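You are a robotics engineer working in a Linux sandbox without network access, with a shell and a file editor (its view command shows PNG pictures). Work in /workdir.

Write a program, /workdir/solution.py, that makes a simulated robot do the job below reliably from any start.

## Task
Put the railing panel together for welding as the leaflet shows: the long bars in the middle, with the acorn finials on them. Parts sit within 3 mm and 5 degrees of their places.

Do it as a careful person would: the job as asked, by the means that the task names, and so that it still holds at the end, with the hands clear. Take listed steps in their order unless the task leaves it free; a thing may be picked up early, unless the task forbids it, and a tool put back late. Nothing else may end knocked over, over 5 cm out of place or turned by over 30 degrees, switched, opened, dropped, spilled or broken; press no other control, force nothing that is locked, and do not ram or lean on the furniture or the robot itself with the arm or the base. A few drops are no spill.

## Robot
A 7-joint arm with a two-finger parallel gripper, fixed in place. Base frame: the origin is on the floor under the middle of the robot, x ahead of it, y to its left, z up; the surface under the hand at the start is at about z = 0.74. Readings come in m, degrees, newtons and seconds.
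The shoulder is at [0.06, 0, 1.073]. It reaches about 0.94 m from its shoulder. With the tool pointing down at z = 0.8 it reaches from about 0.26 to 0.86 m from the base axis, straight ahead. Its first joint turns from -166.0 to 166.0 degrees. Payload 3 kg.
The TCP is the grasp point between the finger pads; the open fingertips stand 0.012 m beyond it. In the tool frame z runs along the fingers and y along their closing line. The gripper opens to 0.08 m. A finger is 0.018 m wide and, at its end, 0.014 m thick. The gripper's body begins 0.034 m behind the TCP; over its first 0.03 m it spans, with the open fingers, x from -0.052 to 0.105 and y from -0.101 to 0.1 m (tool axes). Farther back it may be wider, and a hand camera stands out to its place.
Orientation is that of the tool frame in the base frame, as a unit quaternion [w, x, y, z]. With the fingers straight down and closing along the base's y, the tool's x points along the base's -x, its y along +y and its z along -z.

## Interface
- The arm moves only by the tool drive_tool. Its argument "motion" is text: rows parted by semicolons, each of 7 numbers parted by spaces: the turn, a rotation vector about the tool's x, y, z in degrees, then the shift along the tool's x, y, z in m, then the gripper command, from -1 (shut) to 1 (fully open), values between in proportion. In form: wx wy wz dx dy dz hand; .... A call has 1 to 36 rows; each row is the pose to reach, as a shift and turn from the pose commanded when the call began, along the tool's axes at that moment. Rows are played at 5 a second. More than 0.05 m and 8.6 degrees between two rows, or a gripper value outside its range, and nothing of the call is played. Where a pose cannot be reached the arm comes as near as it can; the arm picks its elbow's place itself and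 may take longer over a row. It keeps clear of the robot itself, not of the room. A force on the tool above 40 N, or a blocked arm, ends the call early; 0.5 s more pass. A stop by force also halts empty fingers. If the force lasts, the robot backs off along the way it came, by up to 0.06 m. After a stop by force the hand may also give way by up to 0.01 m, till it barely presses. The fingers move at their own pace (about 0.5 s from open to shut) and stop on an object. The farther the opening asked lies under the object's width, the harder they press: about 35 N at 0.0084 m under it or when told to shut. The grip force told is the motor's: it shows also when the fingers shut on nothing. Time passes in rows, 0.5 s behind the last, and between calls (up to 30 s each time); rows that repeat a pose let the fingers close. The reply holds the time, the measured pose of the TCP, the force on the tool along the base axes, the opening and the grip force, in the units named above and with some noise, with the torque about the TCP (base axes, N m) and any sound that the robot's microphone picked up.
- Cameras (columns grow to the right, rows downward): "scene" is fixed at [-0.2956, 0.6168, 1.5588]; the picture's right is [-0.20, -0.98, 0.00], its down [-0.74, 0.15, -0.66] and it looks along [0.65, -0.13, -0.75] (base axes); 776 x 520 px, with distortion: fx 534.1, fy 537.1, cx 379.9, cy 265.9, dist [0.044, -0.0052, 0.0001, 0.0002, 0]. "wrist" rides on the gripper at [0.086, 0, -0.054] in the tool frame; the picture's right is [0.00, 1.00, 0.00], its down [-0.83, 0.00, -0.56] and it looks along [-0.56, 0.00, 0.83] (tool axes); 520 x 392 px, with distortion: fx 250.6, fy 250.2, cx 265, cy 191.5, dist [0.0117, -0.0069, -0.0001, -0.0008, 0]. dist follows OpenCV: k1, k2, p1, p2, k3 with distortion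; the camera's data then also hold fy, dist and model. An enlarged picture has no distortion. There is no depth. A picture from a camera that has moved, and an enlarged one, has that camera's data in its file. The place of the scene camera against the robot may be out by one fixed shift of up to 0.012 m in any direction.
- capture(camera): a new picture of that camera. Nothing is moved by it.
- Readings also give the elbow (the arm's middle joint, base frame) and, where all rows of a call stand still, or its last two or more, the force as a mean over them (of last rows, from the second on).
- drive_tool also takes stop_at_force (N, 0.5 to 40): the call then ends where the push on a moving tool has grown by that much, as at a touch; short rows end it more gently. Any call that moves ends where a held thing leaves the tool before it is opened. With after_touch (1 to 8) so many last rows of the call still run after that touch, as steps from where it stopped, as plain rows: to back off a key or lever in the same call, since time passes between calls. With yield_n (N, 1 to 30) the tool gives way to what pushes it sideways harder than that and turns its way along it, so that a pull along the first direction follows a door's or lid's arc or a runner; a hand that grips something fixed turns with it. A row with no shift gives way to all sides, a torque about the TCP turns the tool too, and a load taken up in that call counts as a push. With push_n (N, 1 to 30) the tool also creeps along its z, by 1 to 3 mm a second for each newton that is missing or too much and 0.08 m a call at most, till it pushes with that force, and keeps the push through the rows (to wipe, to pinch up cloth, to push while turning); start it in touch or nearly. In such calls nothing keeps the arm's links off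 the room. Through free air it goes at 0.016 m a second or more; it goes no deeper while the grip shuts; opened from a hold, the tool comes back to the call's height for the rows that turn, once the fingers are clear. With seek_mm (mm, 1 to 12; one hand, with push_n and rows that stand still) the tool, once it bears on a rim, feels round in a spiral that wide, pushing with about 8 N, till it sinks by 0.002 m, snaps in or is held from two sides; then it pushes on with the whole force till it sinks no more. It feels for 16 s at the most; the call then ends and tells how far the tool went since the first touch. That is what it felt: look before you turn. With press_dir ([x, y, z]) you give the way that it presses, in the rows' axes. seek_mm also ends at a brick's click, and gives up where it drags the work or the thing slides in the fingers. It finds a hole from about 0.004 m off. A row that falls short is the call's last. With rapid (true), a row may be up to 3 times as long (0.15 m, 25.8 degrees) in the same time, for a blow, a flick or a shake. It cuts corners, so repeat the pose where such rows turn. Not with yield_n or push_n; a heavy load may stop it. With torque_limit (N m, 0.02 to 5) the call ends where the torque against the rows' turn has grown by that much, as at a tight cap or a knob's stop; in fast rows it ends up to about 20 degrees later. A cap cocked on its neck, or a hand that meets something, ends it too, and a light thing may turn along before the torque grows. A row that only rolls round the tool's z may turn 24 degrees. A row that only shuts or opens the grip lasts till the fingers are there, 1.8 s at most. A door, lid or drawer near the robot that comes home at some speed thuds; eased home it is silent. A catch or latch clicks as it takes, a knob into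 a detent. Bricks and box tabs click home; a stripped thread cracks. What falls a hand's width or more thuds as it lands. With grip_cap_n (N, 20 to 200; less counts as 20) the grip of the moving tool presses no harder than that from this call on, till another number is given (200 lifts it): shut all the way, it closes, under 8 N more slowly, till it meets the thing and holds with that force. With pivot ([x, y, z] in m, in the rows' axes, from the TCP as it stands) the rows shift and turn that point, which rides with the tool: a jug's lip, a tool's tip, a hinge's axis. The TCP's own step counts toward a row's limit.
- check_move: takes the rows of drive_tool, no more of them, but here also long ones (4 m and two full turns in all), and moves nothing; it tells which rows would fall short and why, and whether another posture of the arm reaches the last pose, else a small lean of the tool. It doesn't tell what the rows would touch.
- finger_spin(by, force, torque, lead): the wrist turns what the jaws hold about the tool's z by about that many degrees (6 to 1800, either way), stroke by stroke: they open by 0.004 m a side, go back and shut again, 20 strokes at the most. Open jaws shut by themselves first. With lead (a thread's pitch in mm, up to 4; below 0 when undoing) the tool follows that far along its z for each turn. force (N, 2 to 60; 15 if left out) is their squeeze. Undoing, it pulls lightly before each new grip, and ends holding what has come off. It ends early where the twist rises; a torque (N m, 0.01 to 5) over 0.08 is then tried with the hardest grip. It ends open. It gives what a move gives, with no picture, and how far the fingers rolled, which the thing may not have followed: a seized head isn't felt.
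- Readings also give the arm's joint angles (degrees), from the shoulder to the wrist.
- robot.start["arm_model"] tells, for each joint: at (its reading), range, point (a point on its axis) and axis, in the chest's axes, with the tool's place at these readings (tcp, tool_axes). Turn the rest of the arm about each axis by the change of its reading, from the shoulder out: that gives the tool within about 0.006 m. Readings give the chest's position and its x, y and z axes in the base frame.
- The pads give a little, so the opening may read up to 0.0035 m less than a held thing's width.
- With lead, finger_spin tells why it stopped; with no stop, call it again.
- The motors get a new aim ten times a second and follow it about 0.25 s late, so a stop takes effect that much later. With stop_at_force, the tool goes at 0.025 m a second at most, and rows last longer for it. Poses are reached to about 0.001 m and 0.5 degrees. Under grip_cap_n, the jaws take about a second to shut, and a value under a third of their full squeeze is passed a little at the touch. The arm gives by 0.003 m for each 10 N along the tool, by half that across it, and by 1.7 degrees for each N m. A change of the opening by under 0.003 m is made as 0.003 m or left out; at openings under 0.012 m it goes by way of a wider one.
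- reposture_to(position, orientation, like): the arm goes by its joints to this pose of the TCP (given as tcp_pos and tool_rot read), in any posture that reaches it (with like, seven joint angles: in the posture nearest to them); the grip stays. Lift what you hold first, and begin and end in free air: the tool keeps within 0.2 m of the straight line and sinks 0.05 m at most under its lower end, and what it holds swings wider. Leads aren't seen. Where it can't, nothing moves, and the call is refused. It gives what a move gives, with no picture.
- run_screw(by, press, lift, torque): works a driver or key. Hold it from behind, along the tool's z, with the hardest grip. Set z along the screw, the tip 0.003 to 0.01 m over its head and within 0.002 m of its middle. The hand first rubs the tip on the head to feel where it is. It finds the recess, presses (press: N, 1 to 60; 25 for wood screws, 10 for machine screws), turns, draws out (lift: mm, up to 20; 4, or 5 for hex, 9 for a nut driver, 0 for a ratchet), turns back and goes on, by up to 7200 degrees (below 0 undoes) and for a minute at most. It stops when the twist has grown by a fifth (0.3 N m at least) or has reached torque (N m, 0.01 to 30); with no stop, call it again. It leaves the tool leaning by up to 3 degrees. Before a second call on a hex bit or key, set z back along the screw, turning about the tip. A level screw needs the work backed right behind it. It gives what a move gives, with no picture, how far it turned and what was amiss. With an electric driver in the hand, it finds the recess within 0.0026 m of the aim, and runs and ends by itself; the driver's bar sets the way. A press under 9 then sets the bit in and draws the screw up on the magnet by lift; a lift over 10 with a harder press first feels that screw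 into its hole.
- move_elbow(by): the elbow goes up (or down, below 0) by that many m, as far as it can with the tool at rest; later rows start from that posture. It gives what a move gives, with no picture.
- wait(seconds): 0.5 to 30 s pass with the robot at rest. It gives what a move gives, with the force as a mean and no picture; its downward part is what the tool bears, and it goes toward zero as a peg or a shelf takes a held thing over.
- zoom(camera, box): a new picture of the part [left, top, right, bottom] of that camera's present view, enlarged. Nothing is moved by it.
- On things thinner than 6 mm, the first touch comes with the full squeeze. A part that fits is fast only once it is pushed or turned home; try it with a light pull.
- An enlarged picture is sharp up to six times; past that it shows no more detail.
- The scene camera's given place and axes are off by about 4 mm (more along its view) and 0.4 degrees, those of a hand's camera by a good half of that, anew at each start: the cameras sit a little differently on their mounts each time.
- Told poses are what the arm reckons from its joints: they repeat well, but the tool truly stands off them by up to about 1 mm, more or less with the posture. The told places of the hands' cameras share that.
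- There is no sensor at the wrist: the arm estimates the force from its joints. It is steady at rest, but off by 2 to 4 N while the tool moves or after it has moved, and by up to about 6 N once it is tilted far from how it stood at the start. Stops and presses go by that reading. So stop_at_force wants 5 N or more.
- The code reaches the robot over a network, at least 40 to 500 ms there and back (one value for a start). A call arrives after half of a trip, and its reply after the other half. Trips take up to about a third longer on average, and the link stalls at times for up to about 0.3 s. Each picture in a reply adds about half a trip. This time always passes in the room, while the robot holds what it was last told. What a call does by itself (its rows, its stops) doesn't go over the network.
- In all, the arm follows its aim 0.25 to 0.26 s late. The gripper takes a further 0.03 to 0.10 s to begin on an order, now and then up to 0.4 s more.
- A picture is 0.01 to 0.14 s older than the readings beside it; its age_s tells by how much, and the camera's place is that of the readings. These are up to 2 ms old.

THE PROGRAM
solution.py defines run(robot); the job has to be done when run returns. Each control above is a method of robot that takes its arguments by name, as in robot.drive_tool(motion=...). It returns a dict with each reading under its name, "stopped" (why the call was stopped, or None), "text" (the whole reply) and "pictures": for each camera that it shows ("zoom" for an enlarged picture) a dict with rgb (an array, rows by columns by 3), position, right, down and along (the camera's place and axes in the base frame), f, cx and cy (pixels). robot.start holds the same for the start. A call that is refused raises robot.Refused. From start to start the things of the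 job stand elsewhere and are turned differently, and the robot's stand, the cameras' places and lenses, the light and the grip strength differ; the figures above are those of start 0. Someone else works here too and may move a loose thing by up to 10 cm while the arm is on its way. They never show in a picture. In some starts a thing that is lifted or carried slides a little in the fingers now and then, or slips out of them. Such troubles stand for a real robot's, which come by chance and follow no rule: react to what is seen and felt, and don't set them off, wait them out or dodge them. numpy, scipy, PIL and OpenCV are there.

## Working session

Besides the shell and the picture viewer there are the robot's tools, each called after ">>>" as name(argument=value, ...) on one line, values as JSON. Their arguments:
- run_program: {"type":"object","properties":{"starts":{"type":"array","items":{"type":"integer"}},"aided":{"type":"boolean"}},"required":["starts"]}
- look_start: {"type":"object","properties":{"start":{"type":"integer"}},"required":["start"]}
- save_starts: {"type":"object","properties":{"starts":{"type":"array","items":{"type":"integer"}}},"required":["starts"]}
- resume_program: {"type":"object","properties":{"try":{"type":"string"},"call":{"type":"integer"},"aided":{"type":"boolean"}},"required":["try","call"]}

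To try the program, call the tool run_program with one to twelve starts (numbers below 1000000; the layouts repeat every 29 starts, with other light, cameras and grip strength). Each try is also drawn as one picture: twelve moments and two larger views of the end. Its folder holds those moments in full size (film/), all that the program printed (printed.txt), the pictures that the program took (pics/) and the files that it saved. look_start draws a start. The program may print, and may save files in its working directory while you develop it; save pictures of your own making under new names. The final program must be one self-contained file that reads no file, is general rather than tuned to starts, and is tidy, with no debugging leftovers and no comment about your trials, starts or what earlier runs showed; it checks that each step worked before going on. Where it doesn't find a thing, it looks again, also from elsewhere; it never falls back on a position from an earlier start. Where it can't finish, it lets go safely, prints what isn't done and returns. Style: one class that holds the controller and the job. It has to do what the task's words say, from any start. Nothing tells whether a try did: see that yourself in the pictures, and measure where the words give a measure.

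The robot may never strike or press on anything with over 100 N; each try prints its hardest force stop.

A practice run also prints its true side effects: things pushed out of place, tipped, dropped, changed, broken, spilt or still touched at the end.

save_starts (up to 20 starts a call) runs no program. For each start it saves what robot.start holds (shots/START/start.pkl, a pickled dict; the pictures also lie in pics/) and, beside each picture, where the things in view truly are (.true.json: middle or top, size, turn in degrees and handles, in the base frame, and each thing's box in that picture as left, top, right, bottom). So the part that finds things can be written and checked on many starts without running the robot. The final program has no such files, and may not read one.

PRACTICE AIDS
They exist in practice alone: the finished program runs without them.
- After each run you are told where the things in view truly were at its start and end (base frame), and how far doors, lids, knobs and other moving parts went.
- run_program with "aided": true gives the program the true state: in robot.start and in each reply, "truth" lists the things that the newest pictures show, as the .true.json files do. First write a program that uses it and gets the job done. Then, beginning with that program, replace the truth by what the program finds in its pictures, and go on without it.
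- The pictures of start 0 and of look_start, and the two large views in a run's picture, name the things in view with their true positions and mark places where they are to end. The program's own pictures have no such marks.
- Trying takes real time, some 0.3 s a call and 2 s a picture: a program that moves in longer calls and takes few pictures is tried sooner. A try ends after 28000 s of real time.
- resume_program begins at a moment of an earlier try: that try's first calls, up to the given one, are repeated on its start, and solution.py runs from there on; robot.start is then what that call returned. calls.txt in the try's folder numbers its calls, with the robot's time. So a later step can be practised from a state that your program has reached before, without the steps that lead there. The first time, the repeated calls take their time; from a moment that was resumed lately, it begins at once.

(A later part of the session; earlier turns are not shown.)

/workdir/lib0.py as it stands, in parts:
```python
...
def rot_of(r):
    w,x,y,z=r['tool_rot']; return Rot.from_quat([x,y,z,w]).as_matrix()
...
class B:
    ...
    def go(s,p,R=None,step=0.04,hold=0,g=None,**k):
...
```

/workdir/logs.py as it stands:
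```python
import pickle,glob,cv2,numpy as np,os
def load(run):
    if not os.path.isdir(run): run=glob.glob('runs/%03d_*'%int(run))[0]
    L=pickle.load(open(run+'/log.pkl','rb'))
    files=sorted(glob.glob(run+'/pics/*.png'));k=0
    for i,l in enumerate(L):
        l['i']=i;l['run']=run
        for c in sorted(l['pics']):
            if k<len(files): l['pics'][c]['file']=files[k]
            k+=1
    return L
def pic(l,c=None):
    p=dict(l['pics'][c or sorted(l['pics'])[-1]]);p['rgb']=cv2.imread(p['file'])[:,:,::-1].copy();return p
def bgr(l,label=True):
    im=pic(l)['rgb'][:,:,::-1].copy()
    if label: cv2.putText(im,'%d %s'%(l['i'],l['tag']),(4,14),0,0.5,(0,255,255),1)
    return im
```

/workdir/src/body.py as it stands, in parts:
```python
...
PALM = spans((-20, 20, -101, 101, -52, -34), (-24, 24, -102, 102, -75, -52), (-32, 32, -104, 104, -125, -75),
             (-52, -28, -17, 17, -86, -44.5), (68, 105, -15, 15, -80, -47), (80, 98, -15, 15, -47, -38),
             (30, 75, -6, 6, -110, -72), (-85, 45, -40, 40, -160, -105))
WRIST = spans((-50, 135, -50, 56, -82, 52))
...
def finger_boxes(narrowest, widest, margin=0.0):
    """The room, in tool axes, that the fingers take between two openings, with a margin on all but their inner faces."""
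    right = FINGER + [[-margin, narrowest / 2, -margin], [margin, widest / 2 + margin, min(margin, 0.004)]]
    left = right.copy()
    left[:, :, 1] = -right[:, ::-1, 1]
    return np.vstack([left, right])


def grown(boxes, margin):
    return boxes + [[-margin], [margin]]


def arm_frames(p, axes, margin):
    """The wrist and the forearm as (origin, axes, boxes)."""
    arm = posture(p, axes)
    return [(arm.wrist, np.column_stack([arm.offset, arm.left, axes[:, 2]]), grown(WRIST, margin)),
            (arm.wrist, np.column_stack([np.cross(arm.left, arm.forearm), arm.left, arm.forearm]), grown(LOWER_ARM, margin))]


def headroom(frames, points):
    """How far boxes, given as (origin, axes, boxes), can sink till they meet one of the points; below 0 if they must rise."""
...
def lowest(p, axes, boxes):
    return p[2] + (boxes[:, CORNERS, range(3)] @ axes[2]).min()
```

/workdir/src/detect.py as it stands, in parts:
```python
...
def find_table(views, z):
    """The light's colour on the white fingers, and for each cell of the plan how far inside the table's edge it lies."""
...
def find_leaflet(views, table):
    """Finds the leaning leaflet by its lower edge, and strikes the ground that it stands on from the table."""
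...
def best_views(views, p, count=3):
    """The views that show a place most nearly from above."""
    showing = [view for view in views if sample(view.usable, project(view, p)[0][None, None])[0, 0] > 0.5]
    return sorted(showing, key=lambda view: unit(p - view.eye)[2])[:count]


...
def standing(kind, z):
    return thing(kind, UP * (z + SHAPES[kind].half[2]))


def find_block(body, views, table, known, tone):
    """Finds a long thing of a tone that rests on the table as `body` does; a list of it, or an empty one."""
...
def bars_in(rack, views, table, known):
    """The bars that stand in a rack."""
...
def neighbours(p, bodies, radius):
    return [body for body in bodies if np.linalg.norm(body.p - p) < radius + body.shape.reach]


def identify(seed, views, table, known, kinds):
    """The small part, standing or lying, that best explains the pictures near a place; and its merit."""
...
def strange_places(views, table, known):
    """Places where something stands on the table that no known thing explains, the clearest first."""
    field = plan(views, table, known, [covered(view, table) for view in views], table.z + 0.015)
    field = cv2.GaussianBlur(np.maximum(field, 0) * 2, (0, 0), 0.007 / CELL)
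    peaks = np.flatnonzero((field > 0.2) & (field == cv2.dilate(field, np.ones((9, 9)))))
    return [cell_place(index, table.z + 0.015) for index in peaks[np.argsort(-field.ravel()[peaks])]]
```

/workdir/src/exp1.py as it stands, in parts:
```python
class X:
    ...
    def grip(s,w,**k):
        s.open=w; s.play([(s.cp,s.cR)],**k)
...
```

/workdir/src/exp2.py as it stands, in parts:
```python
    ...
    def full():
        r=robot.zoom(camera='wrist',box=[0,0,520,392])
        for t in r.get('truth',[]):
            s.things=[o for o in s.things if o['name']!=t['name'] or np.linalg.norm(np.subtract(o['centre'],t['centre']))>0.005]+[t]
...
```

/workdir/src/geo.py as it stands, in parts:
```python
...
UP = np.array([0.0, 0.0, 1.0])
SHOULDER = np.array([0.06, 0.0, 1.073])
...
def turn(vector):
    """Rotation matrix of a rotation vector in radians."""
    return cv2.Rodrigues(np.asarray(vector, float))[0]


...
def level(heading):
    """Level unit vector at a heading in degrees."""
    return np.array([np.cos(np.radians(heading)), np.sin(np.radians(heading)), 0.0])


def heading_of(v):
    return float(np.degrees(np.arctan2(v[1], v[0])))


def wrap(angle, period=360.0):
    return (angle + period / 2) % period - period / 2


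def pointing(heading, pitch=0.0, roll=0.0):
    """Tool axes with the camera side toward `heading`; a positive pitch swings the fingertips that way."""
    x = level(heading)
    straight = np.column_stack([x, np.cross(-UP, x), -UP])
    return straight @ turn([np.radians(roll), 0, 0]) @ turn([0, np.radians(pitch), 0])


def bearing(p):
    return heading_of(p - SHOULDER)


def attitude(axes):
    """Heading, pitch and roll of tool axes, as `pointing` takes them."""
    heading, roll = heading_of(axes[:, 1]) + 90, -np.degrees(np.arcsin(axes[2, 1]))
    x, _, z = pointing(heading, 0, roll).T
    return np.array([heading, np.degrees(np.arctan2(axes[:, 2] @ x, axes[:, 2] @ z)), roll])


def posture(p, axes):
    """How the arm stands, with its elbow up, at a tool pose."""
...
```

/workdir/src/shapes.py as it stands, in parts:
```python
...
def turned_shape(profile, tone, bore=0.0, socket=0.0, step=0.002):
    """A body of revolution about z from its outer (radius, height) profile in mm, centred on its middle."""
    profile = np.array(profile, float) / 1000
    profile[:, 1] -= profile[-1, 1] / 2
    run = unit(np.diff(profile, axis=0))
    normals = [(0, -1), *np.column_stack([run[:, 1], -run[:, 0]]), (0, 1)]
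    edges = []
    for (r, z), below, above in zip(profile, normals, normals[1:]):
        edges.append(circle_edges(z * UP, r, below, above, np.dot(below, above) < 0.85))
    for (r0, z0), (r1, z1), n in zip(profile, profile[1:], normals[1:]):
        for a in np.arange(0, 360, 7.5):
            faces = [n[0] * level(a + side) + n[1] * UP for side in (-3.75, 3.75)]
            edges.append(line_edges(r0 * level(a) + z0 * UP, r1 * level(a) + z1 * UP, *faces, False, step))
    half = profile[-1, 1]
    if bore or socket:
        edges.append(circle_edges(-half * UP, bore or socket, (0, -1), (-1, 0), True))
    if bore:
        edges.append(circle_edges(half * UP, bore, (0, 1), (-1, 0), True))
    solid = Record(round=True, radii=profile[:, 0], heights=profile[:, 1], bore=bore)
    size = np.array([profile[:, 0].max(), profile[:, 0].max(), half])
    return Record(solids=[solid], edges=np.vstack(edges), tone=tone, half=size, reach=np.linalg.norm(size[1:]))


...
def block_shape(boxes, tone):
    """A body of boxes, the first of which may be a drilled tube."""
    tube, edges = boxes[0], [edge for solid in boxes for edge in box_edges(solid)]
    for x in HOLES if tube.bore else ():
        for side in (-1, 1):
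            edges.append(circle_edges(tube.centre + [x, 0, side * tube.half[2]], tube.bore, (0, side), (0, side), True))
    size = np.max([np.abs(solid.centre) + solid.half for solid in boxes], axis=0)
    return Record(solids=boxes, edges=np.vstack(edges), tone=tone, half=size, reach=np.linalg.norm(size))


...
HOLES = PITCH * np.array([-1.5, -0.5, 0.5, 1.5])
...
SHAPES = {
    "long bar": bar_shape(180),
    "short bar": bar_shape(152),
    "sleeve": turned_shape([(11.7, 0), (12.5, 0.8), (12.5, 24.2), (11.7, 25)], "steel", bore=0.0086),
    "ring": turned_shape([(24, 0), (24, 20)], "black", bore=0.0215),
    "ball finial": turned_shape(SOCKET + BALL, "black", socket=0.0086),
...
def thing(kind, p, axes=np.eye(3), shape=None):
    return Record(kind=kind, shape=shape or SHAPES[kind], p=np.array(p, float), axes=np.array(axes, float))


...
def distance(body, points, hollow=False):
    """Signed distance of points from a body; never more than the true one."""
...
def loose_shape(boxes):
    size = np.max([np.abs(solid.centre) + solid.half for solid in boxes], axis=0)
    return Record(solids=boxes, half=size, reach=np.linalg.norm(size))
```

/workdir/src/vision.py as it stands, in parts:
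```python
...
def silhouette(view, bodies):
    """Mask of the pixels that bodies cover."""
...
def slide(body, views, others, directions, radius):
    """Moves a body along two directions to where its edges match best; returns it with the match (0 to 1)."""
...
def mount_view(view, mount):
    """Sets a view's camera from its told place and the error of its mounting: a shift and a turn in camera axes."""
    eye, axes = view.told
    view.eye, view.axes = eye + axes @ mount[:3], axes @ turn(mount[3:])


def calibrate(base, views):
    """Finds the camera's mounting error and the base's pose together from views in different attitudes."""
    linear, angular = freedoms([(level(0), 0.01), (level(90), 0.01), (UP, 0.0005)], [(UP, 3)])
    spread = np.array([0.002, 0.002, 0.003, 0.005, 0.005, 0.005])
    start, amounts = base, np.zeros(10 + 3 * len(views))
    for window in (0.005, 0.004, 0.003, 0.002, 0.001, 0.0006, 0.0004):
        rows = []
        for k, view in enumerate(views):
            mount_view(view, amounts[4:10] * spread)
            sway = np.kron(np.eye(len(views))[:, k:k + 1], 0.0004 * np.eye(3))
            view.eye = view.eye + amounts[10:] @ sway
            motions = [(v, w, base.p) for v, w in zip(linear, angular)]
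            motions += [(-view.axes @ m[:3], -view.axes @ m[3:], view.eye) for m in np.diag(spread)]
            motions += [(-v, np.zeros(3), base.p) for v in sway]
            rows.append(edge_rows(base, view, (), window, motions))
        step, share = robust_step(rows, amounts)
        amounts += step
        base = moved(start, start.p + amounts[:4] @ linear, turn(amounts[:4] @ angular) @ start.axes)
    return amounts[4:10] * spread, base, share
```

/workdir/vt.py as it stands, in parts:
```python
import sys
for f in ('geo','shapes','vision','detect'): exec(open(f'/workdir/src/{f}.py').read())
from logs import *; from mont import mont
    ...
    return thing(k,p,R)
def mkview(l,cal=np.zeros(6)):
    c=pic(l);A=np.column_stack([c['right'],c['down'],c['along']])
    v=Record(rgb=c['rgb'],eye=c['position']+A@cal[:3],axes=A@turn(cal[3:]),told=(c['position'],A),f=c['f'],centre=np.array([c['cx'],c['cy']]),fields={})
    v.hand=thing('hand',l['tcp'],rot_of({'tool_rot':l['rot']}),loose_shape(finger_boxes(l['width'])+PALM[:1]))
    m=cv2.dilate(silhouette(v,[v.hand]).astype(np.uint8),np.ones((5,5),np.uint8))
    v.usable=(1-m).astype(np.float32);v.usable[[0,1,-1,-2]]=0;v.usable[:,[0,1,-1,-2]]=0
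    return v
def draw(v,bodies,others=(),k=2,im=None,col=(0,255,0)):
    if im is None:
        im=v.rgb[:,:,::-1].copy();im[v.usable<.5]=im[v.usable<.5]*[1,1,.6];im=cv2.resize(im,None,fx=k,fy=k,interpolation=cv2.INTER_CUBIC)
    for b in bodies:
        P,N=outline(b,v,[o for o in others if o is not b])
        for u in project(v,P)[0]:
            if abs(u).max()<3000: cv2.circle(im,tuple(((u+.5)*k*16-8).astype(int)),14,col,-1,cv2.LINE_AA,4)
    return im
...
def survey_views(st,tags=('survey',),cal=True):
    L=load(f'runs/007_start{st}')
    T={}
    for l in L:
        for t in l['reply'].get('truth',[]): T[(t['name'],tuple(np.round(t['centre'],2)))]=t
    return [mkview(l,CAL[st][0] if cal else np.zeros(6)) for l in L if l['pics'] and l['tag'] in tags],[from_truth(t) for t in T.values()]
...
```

View /workdir/v/a.png

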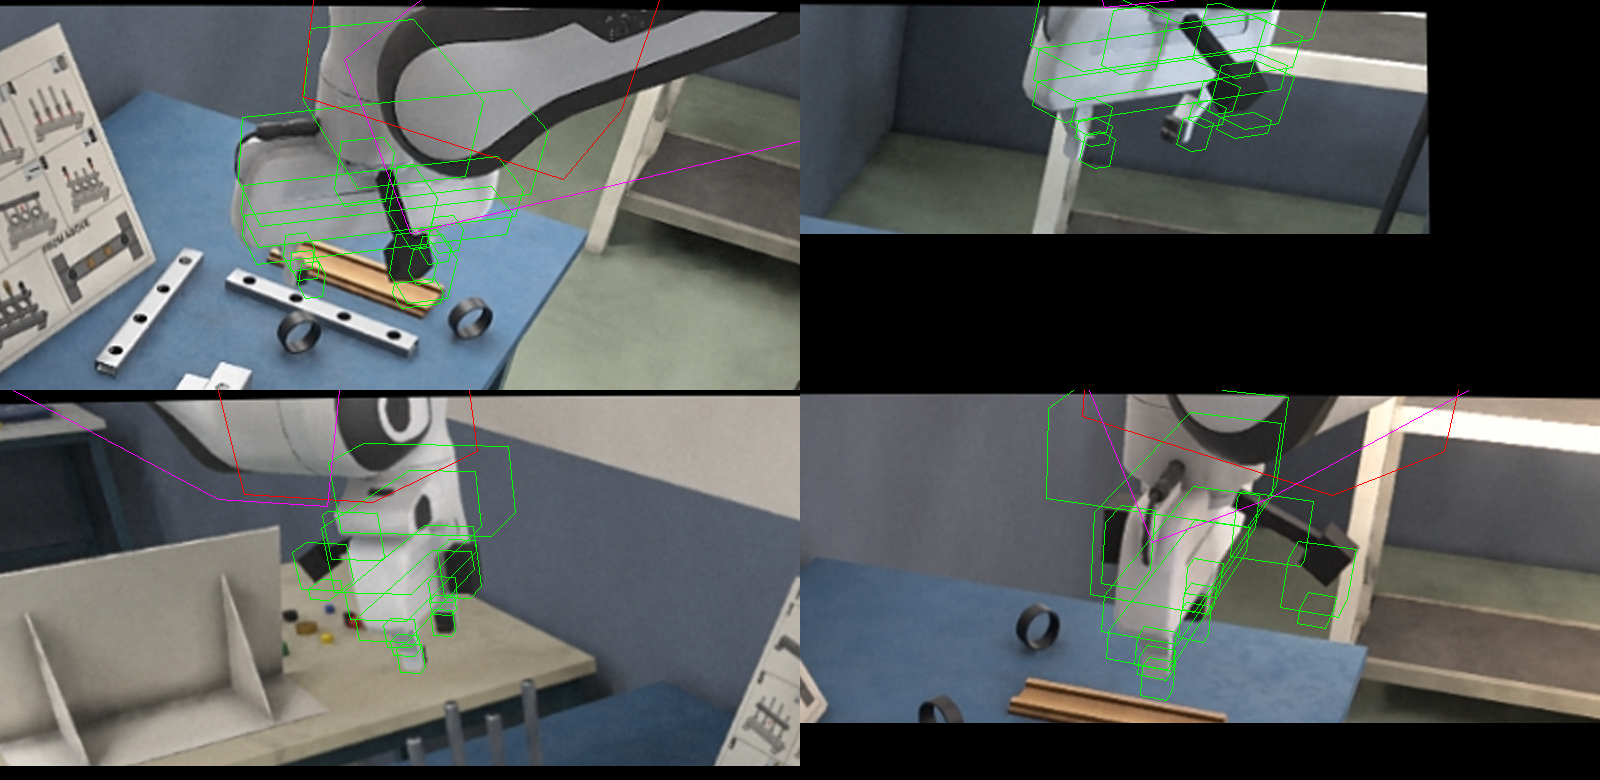

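```bash
cd /workdir && python - <<'E'
s=open('/workdir/src/body.py').read()
s=s.replace("(-85, 45, -40, 40, -160, -105)","(-46, 46, -90, 46, -160, -105)")
open('/workdir/src/body.py','w').write(s)
s=open('/workdir/src/shapes.py').read()
s=s.replace('''    size = np.array([profile[:, 0].max(), profile[:, 0].max(), half])
    return Record(solids=[solid], edges=np.vstack(edges), tone=tone, half=size, reach=np.linalg.norm(size[1:]))''','''    size, edges = np.array([profile[:, 0].max(), profile[:, 0].max(), half]), np.vstack(edges)
    return Record(solids=[solid], edges=edges, skin=edges[::2, :3], tone=tone, half=size, reach=np.linalg.norm(size[1:]))''')
s=s.replace('''    size = np.max([np.abs(solid.centre) + solid.half for solid in boxes], axis=0)
    return Record(solids=boxes, edges=np.vstack(edges), tone=tone, half=size, reach=np.linalg.norm(size))''','''    skin = [solid.centre + solid.half * np.array(list(itertools.product(*(np.linspace(-1, 1, int(h / 0.004) + 2) for h in solid.half))))
            for solid in boxes]
    size = np.max([np.abs(solid.centre) + solid.half for solid in boxes], axis=0)
    return Record(solids=boxes, edges=np.vstack(edges), skin=np.vstack(skin), tone=tone, half=size, reach=np.linalg.norm(size))''')
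s+='''

def tops(bodies):
    """Points on the bodies' upper sides: the highest in each 2 mm square."""
    points = np.vstack([np.zeros((0, 3))] + [body.p + body.shape.skin @ body.axes.T for body in bodies])
    points = points[np.argsort(-points[:, 2])]
    return points[np.unique(np.round(points[:, :2] / 0.002) @ [1, 10000], return_index=True)[1]]
'''
open('/workdir/src/shapes.py','w').write(s)
E
sed -i "s/('geo','shapes','vision','detect')/('geo','shapes','body','vision','detect')/" vt.py
cat > t8.py <<'E'
exec(open('vt.py').read())
bars=[thing(k,[x,0,.748+SHAPES[k].half[2]]) for k,x in zip(('short bar','long bar','long bar','short bar'),HOLES)]
P=tops(bars);print(len(P))
for name,c in(('middle',0),('outer',.066)):
 for margin in (.0015,.003):
  res=[]
  for h in (0,180):
   for pitch in np.arange(-30,31,5):
    R=pointing(h,pitch);best=None
    for dx in np.arange(-.02,.0201,.001):
        p=np.array([c+dx,0,.9]);room=headroom([(p,R,np.vstack([grown(PALM,margin),finger_boxes(.02,.03,margin)]))],P);p[2]-=room
        # ring centre height at which pad penetrates 6 mm
        zs=np.arange(.82,.9,.0002);loc=(np.column_stack([np.full(len(zs),c),0*zs,zs])-p)@R
        d=np.hypot(np.maximum(abs(loc[:,0])-.009,0),np.maximum(loc[:,2]-.012,0));ok=np.nonzero(d<.018)[0]
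        if len(ok) and (best is None or zs[ok[0]]<best[0]): best=(zs[ok[0]],h,pitch,dx,loc[ok[0]])
    if best: res.append(best)
  print(name,margin)
  for r in sorted(res,key=lambda r:r[0])[:5]+[r for r in res if r[2]==0]: print('   drop %.1f h %d pitch %d dx %.0f'%((r[0]-.8395)*1e3,r[1],r[2],r[3]*1e3),r[4]*1e3)
E
python t8.py
```

```text
188
middle 0.0015
   drop 10.5 h 0 pitch -10 dx -8 [13.3   0.   29.36]
   drop 10.5 h 180 pitch -10 dx 8 [13.32 -0.   29.45]
   drop 12.7 h 0 pitch -5 dx -6 [ 8.65  0.   29.98]
   drop 12.7 h 180 pitch -5 dx 6 [ 8.65 -0.   29.98]
   drop 15.7 h 0 pitch 0 dx -3 [ 3.   0.  29.8]
   drop 15.7 h 0 pitch 0 dx -3 [ 3.   0.  29.8]
   drop 15.7 h 180 pitch 0 dx -3 [-3.   0.  29.8]
middle 0.003
   drop 13.7 h 0 pitch -10 dx -7 [12.31  0.   29.53]
   drop 13.7 h 180 pitch -10 dx 5 [10.33 -0.   29.82]
   drop 14.5 h 0 pitch -5 dx -4 [ 6.63  0.   29.89]
   drop 14.5 h 180 pitch -5 dx 2 [ 4.62 -0.   29.89]
   drop 17.1 h 0 pitch 0 dx -1 [ 1.   0.  29.9]
   drop 17.1 h 0 pitch 0 dx -1 [ 1.   0.  29.9]
   drop 17.1 h 180 pitch 0 dx -2 [-2.   0.  29.9]
outer 0.0015
   drop -3.9 h 180 pitch 15 dx -5 [-13.05   0.    29.37]
   drop -0.5 h 180 pitch 0 dx 16 [16.  -0.  28.5]
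   drop -0.5 h 180 pitch 20 dx -7 [-17.55   0.    27.76]
   drop 0.9 h 180 pitch 5 dx 11 [ 8.42 -0.   29.93]
   drop 1.9 h 180 pitch 10 dx 0 [-5.26 -0.   29.85]
   drop 15.7 h 0 pitch 0 dx -4 [ 4.   0.  29.8]
   drop -0.5 h 180 pitch 0 dx 16 [16.  -0.  28.5]
outer 0.003
   drop -2.1 h 180 pitch 15 dx -6 [-14.02   0.    29.14]
   drop 1.5 h 180 pitch 0 dx 17 [17. -0. 28.]
   drop 1.7 h 180 pitch 20 dx -8 [-18.41   0.    27.19]
   drop 2.7 h 180 pitch 5 dx 12 [ 9.43 -0.   29.85]
   drop 3.9 h 180 pitch 10 dx 2 [-3.24 -0.   29.89]
   drop 17.1 h 0 pitch 0 dx -3 [ 3.   0.  29.9]
   drop 1.5 h 180 pitch 0 dx 17 [17. -0. 28.]
```

```bash
cd /workdir && cat > src/plan.py <<'E'


def slot(kind, x, foot, guides=(), fall=0.0):
    """A place in the panel: along the base, height of the part's underside, the bars that guide it, and how far it may slide."""
    axes = turn([np.pi / 2, 0, 0]) if kind == "ring" else np.eye(3)
    centre = np.array([x, 0, foot + np.abs(axes[2]) @ SHAPES[kind].half])
    return Record(kind=kind, centre=centre, axes=axes, guides=guides, fall=fall,
                  entry=max((BAR_TOPS[k] for k in guides), default=BASE_TOP) - foot)


BASE_TOP, BAR_FOOT = 0.036, 0.008
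BARS = ["short bar", "long bar", "long bar", "short bar"]
BAR_TOPS = [BAR_FOOT + 2 * SHAPES[kind].half[2] for kind in BARS]
SLOTS = [*(slot(BARS[k], HOLES[k], BAR_FOOT) for k in (1, 2, 0, 3)),
         *(slot("sleeve", HOLES[k], BASE_TOP, [k], BAR_TOPS[k] - BASE_TOP - 0.012) for k in range(4)),
         slot("rail", 0, 0.061, range(4), 0.088),
         *(slot("ring", HOLES[k] + PITCH / 2, 0.076, [k, k + 1], 0.018) for k in (1, 0, 2)),
         slot("rail", 0, 0.124, range(4), 0.012),
         *(slot("ball finial", HOLES[k], BAR_TOPS[k] - 0.015, [k]) for k in (0, 3)),
         *(slot("acorn finial", HOLES[k], BAR_TOPS[k] - 0.015, [k]) for k in (1, 2))]


def hold(p, axes, width, cost):
    """A way to hold a part: the tool's pose in the part's axes."""
    return Record(p=np.array(p, float), axes=axes, width=width, cost=cost)


def leaning_holds(heights, width, leans, backs, cost=0.0):
    """Holds across a part's axis: (height on the axis, cost) pairs, leans of the tool, and distances kept short of the axis."""
    return [hold(UP * z - back * pointing(0, lean)[:, 2], pointing(0, lean), width, cost + extra + abs(lean) / 15 + back / 0.005)
            for (z, extra), lean, back in itertools.product(heights, leans, backs)]


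def rim_hold(ahead, below, cost):
    """A ring pinched by its faces, with its middle so far ahead of and below the TCP."""
    axes = turn([np.pi / 2, 0, 0]) @ pointing(0)
    return hold(-axes @ [ahead, 0, below], axes, 0.02, cost)


LEANS = (0, 15, -15, 30, -30, 45, -45, -60)
HOLDS = {
    "long bar": leaning_holds([(0.076, 0)], 0.016, LEANS, (0, 0.012)),
    "short bar": leaning_holds([(0.062, 0)], 0.016, LEANS, (0, 0.012)),
    "sleeve": leaning_holds([(0.004, 0)], 0.025, LEANS, (0, 0.003, 0.007)),
    "ball finial": leaning_holds([(-0.0055, 0), (-0.012, 0.1)], 0.024, LEANS, (0, 0.003, 0.007)),
    "acorn finial": leaning_holds([(-0.0065, 0), (-0.013, 0.1)], 0.024, LEANS, (0, 0.003, 0.007)),
    "rail": [hold([x, 0, 0.01], pointing(0, lean), 0.03, abs(lean) / 10 + abs(x) / 0.01)
             for x in (0, -0.033, 0.033) for lean in (0, 15, -15, 30, -30)],
    "ring": [rim_hold(0, 0.026, 0), rim_hold(0, 0.03, 1), rim_hold(0.013, 0.0295, 1), rim_hold(-0.013, 0.029, 1),
             *leaning_holds([(0, 0)], 0.048, (0, 30, -30, 45, -45, 50, -50, 90), (0, 0.004, 0.009), 3)],
}
SKEWS = [(np.eye(3), 0.0), *((turn(np.radians([roll, 0, yaw])), 3 + abs(roll) / 3 + abs(yaw) / 5)
                             for roll, yaw in ((7, 0), (-7, 0), (13, 0), (-13, 0), (0, 18), (0, -18)))]
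MARGINS = ((0.012, 0.0), (0.006, 1.0), (0.003, 2.5), (0.0015, 4.0))


def alike(body):
    """All the attitudes in which a part is the same as in its own."""
    step = {"rail": 180, "ring": 5}.get(body.kind, 15)
    ends = [np.eye(3)] if "finial" in body.kind else [np.eye(3), np.diag([1.0, -1.0, -1.0])]
    return [body.axes @ turn(UP * np.radians(a)) @ end for a in range(0, 360, step) for end in ends]


def strain(p, axes):
    """How awkward a tool pose is for the arm; infinite if it is out of reach."""
    if axes[2, 2] > -0.45 or abs(axes[2, 1]) > 0.24:
        return np.inf
    arm = posture(p, axes)
    spin = max(abs(arm.spin), abs(wrap(attitude(axes)[0] - bearing(p) - 225)))
    if not (0.27 < arm.stretch < 0.709 and spin < 156 and 14 < arm.bend < 135 and radius_of(arm.wrist) > 0.19):
        return np.inf
    return (max(arm.stretch - 0.69, 0) / 0.015 + max(spin - 110, 0) / 60 + max(30 - arm.bend, 0) / 10 + arm.twist / 90
            + np.degrees(np.arccos(-np.clip(axes[2, 2], -1, 1))) / 25 + 10 * abs(axes[2, 1]))


def rise_needed(p, axes, openings, margin, points, floor):
    """How far the hand and arm must rise from a pose to keep a margin from the points and to clear the table."""
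    fingers, palm = finger_boxes(*openings, margin), grown(PALM, margin)
    frames = [(p, axes, np.vstack([fingers, palm])), *arm_frames(p, axes, margin + 0.004)]
    under = min(lowest(p, axes, finger_boxes(*openings)) - 0.0015, lowest(p, axes, PALM) - 0.003)
    return max(-headroom(frames, points), floor - under)


def gape(width):
    """The opening with which the fingers come to a part and leave it."""
    return min(width + 0.016, 0.08)


def clear_of(part, p, axes, openings):
    """Whether the hand can go straight up from a part without touching it."""
    return headroom([(p, axes, np.vstack([finger_boxes(*openings), grown(PALM, 0.002)]))], tops([part])) >= 0


def cheapest(options, judge, limit):
    """The best of (cost, option) pairs below a limit, where judging one gives (further cost, result)."""
    best = (limit, None)
    for cost, option in sorted(options, key=lambda pair: pair[0]):
        if cost >= best[0]:
            break
        extra, result = judge(option, best[0] - cost)
        if cost + extra < best[0]:
            best = (cost + extra, result)
    return best if best[1] else (np.inf, None)


def plan_pick(part, grip, points, floor, limit):
    """The best tool pose at which to take a part with a hold."""
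    upright = part.shape.solids[0].round and abs(part.axes[2, 2]) > 0.9
    poses = [(extra, (part.p + axes @ grip.p, axes @ grip.axes @ skew)) for axes in alike(part) if abs((axes @ grip.axes)[2, 1]) < 0.15
             for skew, extra in (SKEWS[:1] if upright else SKEWS) if extra < limit]
    openings = (gape(grip.width),) * 2

    def judge(pose, _):
        for margin, cost in MARGINS[:3]:
            if rise_needed(*pose, openings, margin, points, floor) <= 0:
                return (cost, pose) if clear_of(part, *pose, openings) else (np.inf, None)
        return np.inf, None

    return cheapest([(extra + strain(*pose), pose) for extra, pose in poses], judge, limit)


def plan_release(goal, grip, points, floor, limit):
    """The best tool pose at which a held part is at its goal, with the margin kept there and the height at which to let go."""
    poses = [(goal.body.p + axes @ grip.p, axes @ grip.axes) for axes in alike(goal.body)]
    openings = (grip.width, gape(grip.width))

    def judge(pose, _):
        best = (np.inf, None)
        for margin, cost in MARGINS:
            rise = max(rise_needed(*pose, openings, margin, points, floor), 0)
            if rise <= goal.fall + 1e-6 and cost + rise * goal.care < best[0]:
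                best = (cost + rise * goal.care, Record(p=pose[0], axes=pose[1], margin=margin, rise=rise))
            if rise == 0:
                break
        return best if best[1] and clear_of(goal.body, *pose, (openings[1],) * 2) else (np.inf, None)

    return cheapest([(strain(*pose), pose) for pose in poses if abs(pose[1][2, 1]) < 0.05], judge, limit)


def plan_move(part, goal, around_part, around_goal, floor):
    """The best way to take a part and bring it to a goal, with its cost."""
    near_part, near_goal = tops(neighbours(part.p, around_part, 0.45)), tops(neighbours(goal.body.p, around_goal, 0.45))

    def judge(grip, limit):
        pick_cost, pick = plan_pick(part, grip, near_part, floor, limit)
        if not pick:
            return np.inf, None
        release_cost, release = plan_release(goal, grip, near_goal, floor, limit - pick_cost)
        return pick_cost + release_cost, Record(part=part, goal=goal, grip=grip, pick=pick, release=release)

    return cheapest([(grip.cost, grip) for grip in HOLDS[part.kind]], judge, 40)
E
cat >> src/geo.py <<'E'


def radius_of(p):
    """Level distance from the axis about which the arm swings."""
    return float(np.hypot(*(p - SHOULDER)[:2]))


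def polar(heading, radius, z):
    return np.append((SHOULDER + radius * level(heading))[:2], z)
E
sed -i "s/'vision','detect')/'vision','detect','plan')/" vt.py
sed -i 's/centre = np.array(\[x, 0, foot + np.abs(axes\[2\]) @ SHAPES\[kind\].half\])/centre = np.array([x, 0, foot + np.abs(axes[2]) @ SHAPES[kind].half])/' src/plan.py
cat > t8.py <<'E'
exec(open('vt.py').read())
import sys
for st in map(int,sys.argv[1:]):
    V,T=survey_views(st,('survey','rack'));t0=time.time()
    table=find_table(V,.74);known=find_leaflet(V,table)
    for body,tone in ((thing('base',UP*.74),'steel'),(thing('tray',UP*.74),'wood'),(thing('rack',UP*.74),'wood')): known+=find_block(body,V,table,known,tone)
    base=known[1];n=len(known)
    known+=bars_in(known[-1],V,table,known)
    for body in (standing('rail',.74),standing('rail',.74)): known+=find_block(body,V,table,known,'steel')
    for p in strange_places(V,table,known):
        if any(distance(b,p)<.008 for b in known): continue
        b,m=identify(p,best_views(V,p),table,known,('sleeve','ring','ball finial','acorn finial'))
        if m>.36: known.append(b)
    pickle.dump((known,n),open(f'world{st}.pkl','wb'))
E
python t8.py 0 1 3 6 & python t8.py 7 9 10 13; wait
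cat > t9.py <<'E'
exec(open('vt.py').read())
import sys
for st in map(int,sys.argv[1:]):
    known,n=pickle.load(open(f'world{st}.pkl','rb'));known=[thing(b.kind,b.p,b.axes) for b in known];base=known[1];loose=known[n:];fix=known[:n];print('start',st)
    for s in SLOTS:
        seat=thing(s.kind,base.p+base.axes@s.centre,base.axes@s.axes)
        goal=Record(body=seat,fall=s.fall,care=500 if s.kind=='ring' else 30)
        c=[b for b in loose if b.kind==s.kind]
        if not c: print('  missing',s.kind);continue
        b=c[0];rest=[o for o in loose if o is not b];t=time.time()
        cost,m=plan_move(b,goal,fix+rest,fix+rest,.74)
        print('  %-12s rho %.2f cost %.1f t %.1f'%(s.kind,radius_of(b.p),cost,time.time()-t),*((attitude(m.pick[1]).round(),(attitude(m.release.axes)-[heading_of(base.axes[:,0]),0,0]).round(),'m',m.release.margin,'rise %.3f'%m.release.rise,m.grip.p*1e3) if m else ()))
        loose=rest;fix.append(seat)
E
python t9.py 9 10
```

```text
Traceback (most recent call last):
  File "/workdir/t8.py", line 4, in <module>
    V,T=survey_views(st,('survey','rack'));t0=time.time()
        ~~~~~~~~~~~~^^^^^^^^^^^^^^^^^^^^^^
  File "<string>", line 36, in survey_views
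  File "<string>", line 15, in mkview
TypeError: finger_boxes() missing 1 required positional argument: 'widest'
Traceback (most recent call last):
  File "/workdir/t8.py", line 4, in <module>
    V,T=survey_views(st,('survey','rack'));t0=time.time()
        ~~~~~~~~~~~~^^^^^^^^^^^^^^^^^^^^^^
  File "<string>", line 36, in survey_views
  File "<string>", line 15, in mkview
TypeError: finger_boxes() missing 1 required positional argument: 'widest'
Traceback (most recent call last):
  File "/workdir/t9.py", line 4, in <module>
    known,n=pickle.load(open(f'world{st}.pkl','rb'));known=[thing(b.kind,b.p,b.axes) for b in known];base=known[1];loose=known[n:];fix=known[:n];print('start',st)
                        ~~~~^^^^^^^^^^^^^^^^^^^^^^^
FileNotFoundError: [Errno 2] No such file or directory: 'world9.pkl'
```

```bash
cd /workdir && python - <<'E'
s=open('/workdir/src/vision.py').read()
i=s.index('def calibrate')
s=s[:i]+'''def wrist_view(picture, mount, p, axes, opening):
    """An enlarged wrist picture with its camera, the hand in it, and the pixels that the hand leaves usable."""
    told = (np.array(picture["position"]), np.column_stack([picture[name] for name in ("right", "down", "along")]))
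    view = Record(rgb=picture["rgb"], told=told, f=picture["f"], centre=np.array([picture["cx"], picture["cy"]]), fields={})
    mount_view(view, mount)
    view.hand = thing("hand", p, axes, loose_shape([box(*span) for span in [*finger_boxes(opening, opening), PALM[0]]]))
    view.frame = np.pad(np.ones(np.subtract(view.rgb.shape[:2], 4), np.float32), 2)
    spread = 2 * int(1 + view.f / 125) + 1
    view.usable = view.frame * (1 - cv2.dilate(silhouette(view, [view.hand]).astype(np.uint8), np.ones((spread, spread))))
    return view


'''+s[i:]
open('/workdir/src/vision.py','w').write(s)
s=open('vt.py').read()
i=s.index('def mkview');j=s.index('def draw')
s=s[:i]+'''def mkview(l,cal=np.zeros(6)):
    return wrist_view(pic(l),cal,np.array(l['tcp']),rot_of({'tool_rot':l['rot']}),l['width'])
'''+s[j:]
open('vt.py','w').write(s)
E
python t8.py 0 1 3 6 & python t8.py 7 9 10 13; wait; python t9.py 9 10
```

```text
start 9
  long bar     rho 0.54 cost 0.0 t 0.0 [ 0.  0. -0.] [90.  0. -0.] m 0.012 rise 0.000 [ 0.  0. 76.]
  long bar     rho 0.63 cost 0.0 t 0.0 [150.   0.  -0.] [90.  0. -0.] m 0.012 rise 0.000 [ 0.  0. 76.]
  short bar    rho 0.50 cost 0.3 t 0.0 [ 0.  0. -0.] [135.   0.  -0.] m 0.012 rise 0.000 [ 0.  0. 62.]
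  short bar    rho 0.58 cost 0.0 t 0.0 [ 0.  0. -0.] [135.   0.  -0.] m 0.012 rise 0.000 [ 0.  0. 62.]
  sleeve       rho 0.89 cost inf t 0.1
  sleeve       rho 0.60 cost 6.0 t 3.0 [-75.   0.  -0.] [105.   0.  -0.] m 0.012 rise 0.119 [0. 0. 7.]
  sleeve       rho 0.51 cost 5.8 t 2.6 [135.   0.  -0.] [120.   0.  -0.] m 0.012 rise 0.113 [0. 0. 4.]
  sleeve       rho 0.34 cost 5.6 t 1.9 [195.  15.  -0.] [135.  15.  -0.] m 0.012 rise 0.086 [0. 0. 4.]
  rail         rho 0.62 cost 3.6 t 0.0 [180.   0.  -0.] [180.   0.  -0.] m 0.012 rise 0.087 [ 0.  0. 10.]
  ring         rho 0.74 cost 11.8 t 1.9 [156.  -0.  -0.] [180. -10.   0.] m 0.0015 rise 0.010 [-13.  -29.5   0. ]
  ring         rho 0.47 cost 6.5 t 1.6 [186.  10.  -0.] [180. -60.   0.] m 0.006 rise 0.000 [ 13. -29.   0.]
  ring         rho 0.88 cost inf t 0.5
  rail         rho 0.57 cost 3.3 t 0.1 [181.   0.  -0.] [180.   0.  -0.] m 0.003 rise 0.005 [ 0.  0. 10.]
  ball finial  rho 0.71 cost 0.0 t 0.1 [165.   0.  -0.] [135.   0.  -0.] m 0.012 rise 0.000 [-0.  -0.  -5.5]
  ball finial  rho 0.57 cost 1.6 t 0.4 [270.   0.  -0.] [135.   0.  -0.] m 0.012 rise 0.000 [-0.  -0.  -5.5]
  acorn finial rho 0.64 cost 0.0 t 0.0 [135.   0.  -0.] [90.  0. -0.] m 0.012 rise 0.000 [-0.  -0.  -6.5]
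  acorn finial rho 0.51 cost 1.3 t 0.1 [135.   0.  -0.] [135.   0.  -0.] m 0.012 rise 0.000 [-0.  -0.  -6.5]
start 10
  long bar     rho 0.70 cost 0.0 t 0.0 [ 0.  0. -0.] [120.   0.  -0.] m 0.012 rise 0.000 [ 0.  0. 76.]
  long bar     rho 0.78 cost 0.5 t 0.0 [ 0.  0. -0.] [105.   0.  -0.] m 0.012 rise 0.000 [ 0.  0. 76.]
  short bar    rho 0.67 cost 0.2 t 0.0 [ 0.  0. -0.] [135.   0.  -0.] m 0.012 rise 0.000 [ 0.  0. 62.]
  short bar    rho 0.74 cost 2.4 t 0.1 [255. -15.  -0.] [-45. -15.  -0.] m 0.012 rise 0.000 [ 0.  0. 62.]
  sleeve       rho 0.57 cost 5.4 t 1.4 [ 75. -15.  -0.] [-30. -15.  -0.] m 0.012 rise 0.088 [0. 0. 4.]
  sleeve       rho 0.54 cost 5.5 t 2.3 [ 0.  0. -0.] [120.   0.  -0.] m 0.012 rise 0.113 [0. 0. 4.]
  sleeve       rho 0.57 cost 5.3 t 2.1 [105.   0.  -0.] [120.   0.  -0.] m 0.012 rise 0.113 [0. 0. 4.]
  sleeve       rho 0.55 cost 3.4 t 1.5 [ 0.  0. -0.] [135.   0.  -0.] m 0.012 rise 0.085 [0. 0. 4.]
  rail         rho 0.82 cost 10.8 t 0.1 [247. -15.  -0.] [ -0. -15.  -0.] m 0.006 rise 0.082 [33.  0. 10.]
  ring         rho 0.48 cost 13.1 t 4.3 [-56. -15.   0.] [ -0. -10.  -0.] m 0.003 rise 0.013 [-13.  -29.5   0. ]
  ring         rho 0.42 cost 7.2 t 2.6 [208.  15.  -0.] [180. -60.   0.] m 0.006 rise 0.000 [ 13. -29.   0.]
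  ring         rho 0.77 cost 5.1 t 2.3 [-29.   0.  -0.] [180.   5.   0.] m 0.003 rise 0.003 [-13.  -29.5   0. ]
  rail         rho 0.65 cost inf t 0.8
  ball finial  rho 0.69 cost 0.0 t 0.0 [ 0.  0. -0.] [135.   0.  -0.] m 0.012 rise 0.000 [-0.  -0.  -5.5]
  ball finial  rho 0.68 cost 0.0 t 0.1 [240.   0.  -0.] [135.   0.  -0.] m 0.012 rise 0.000 [-0.  -0.  -5.5]
  acorn finial rho 0.74 cost 0.0 t 0.0 [ 0.  0. -0.] [120.   0.  -0.] m 0.012 rise 0.000 [-0.  -0.  -6.5]
  acorn finial rho 0.72 cost 0.6 t 0.1 [ 0.  0. -0.] [135.   0.  -0.] m 0.012 rise 0.000 [-0.  -0.  -3.5]<string>:77: RuntimeWarning: invalid value encountered in arccos
```

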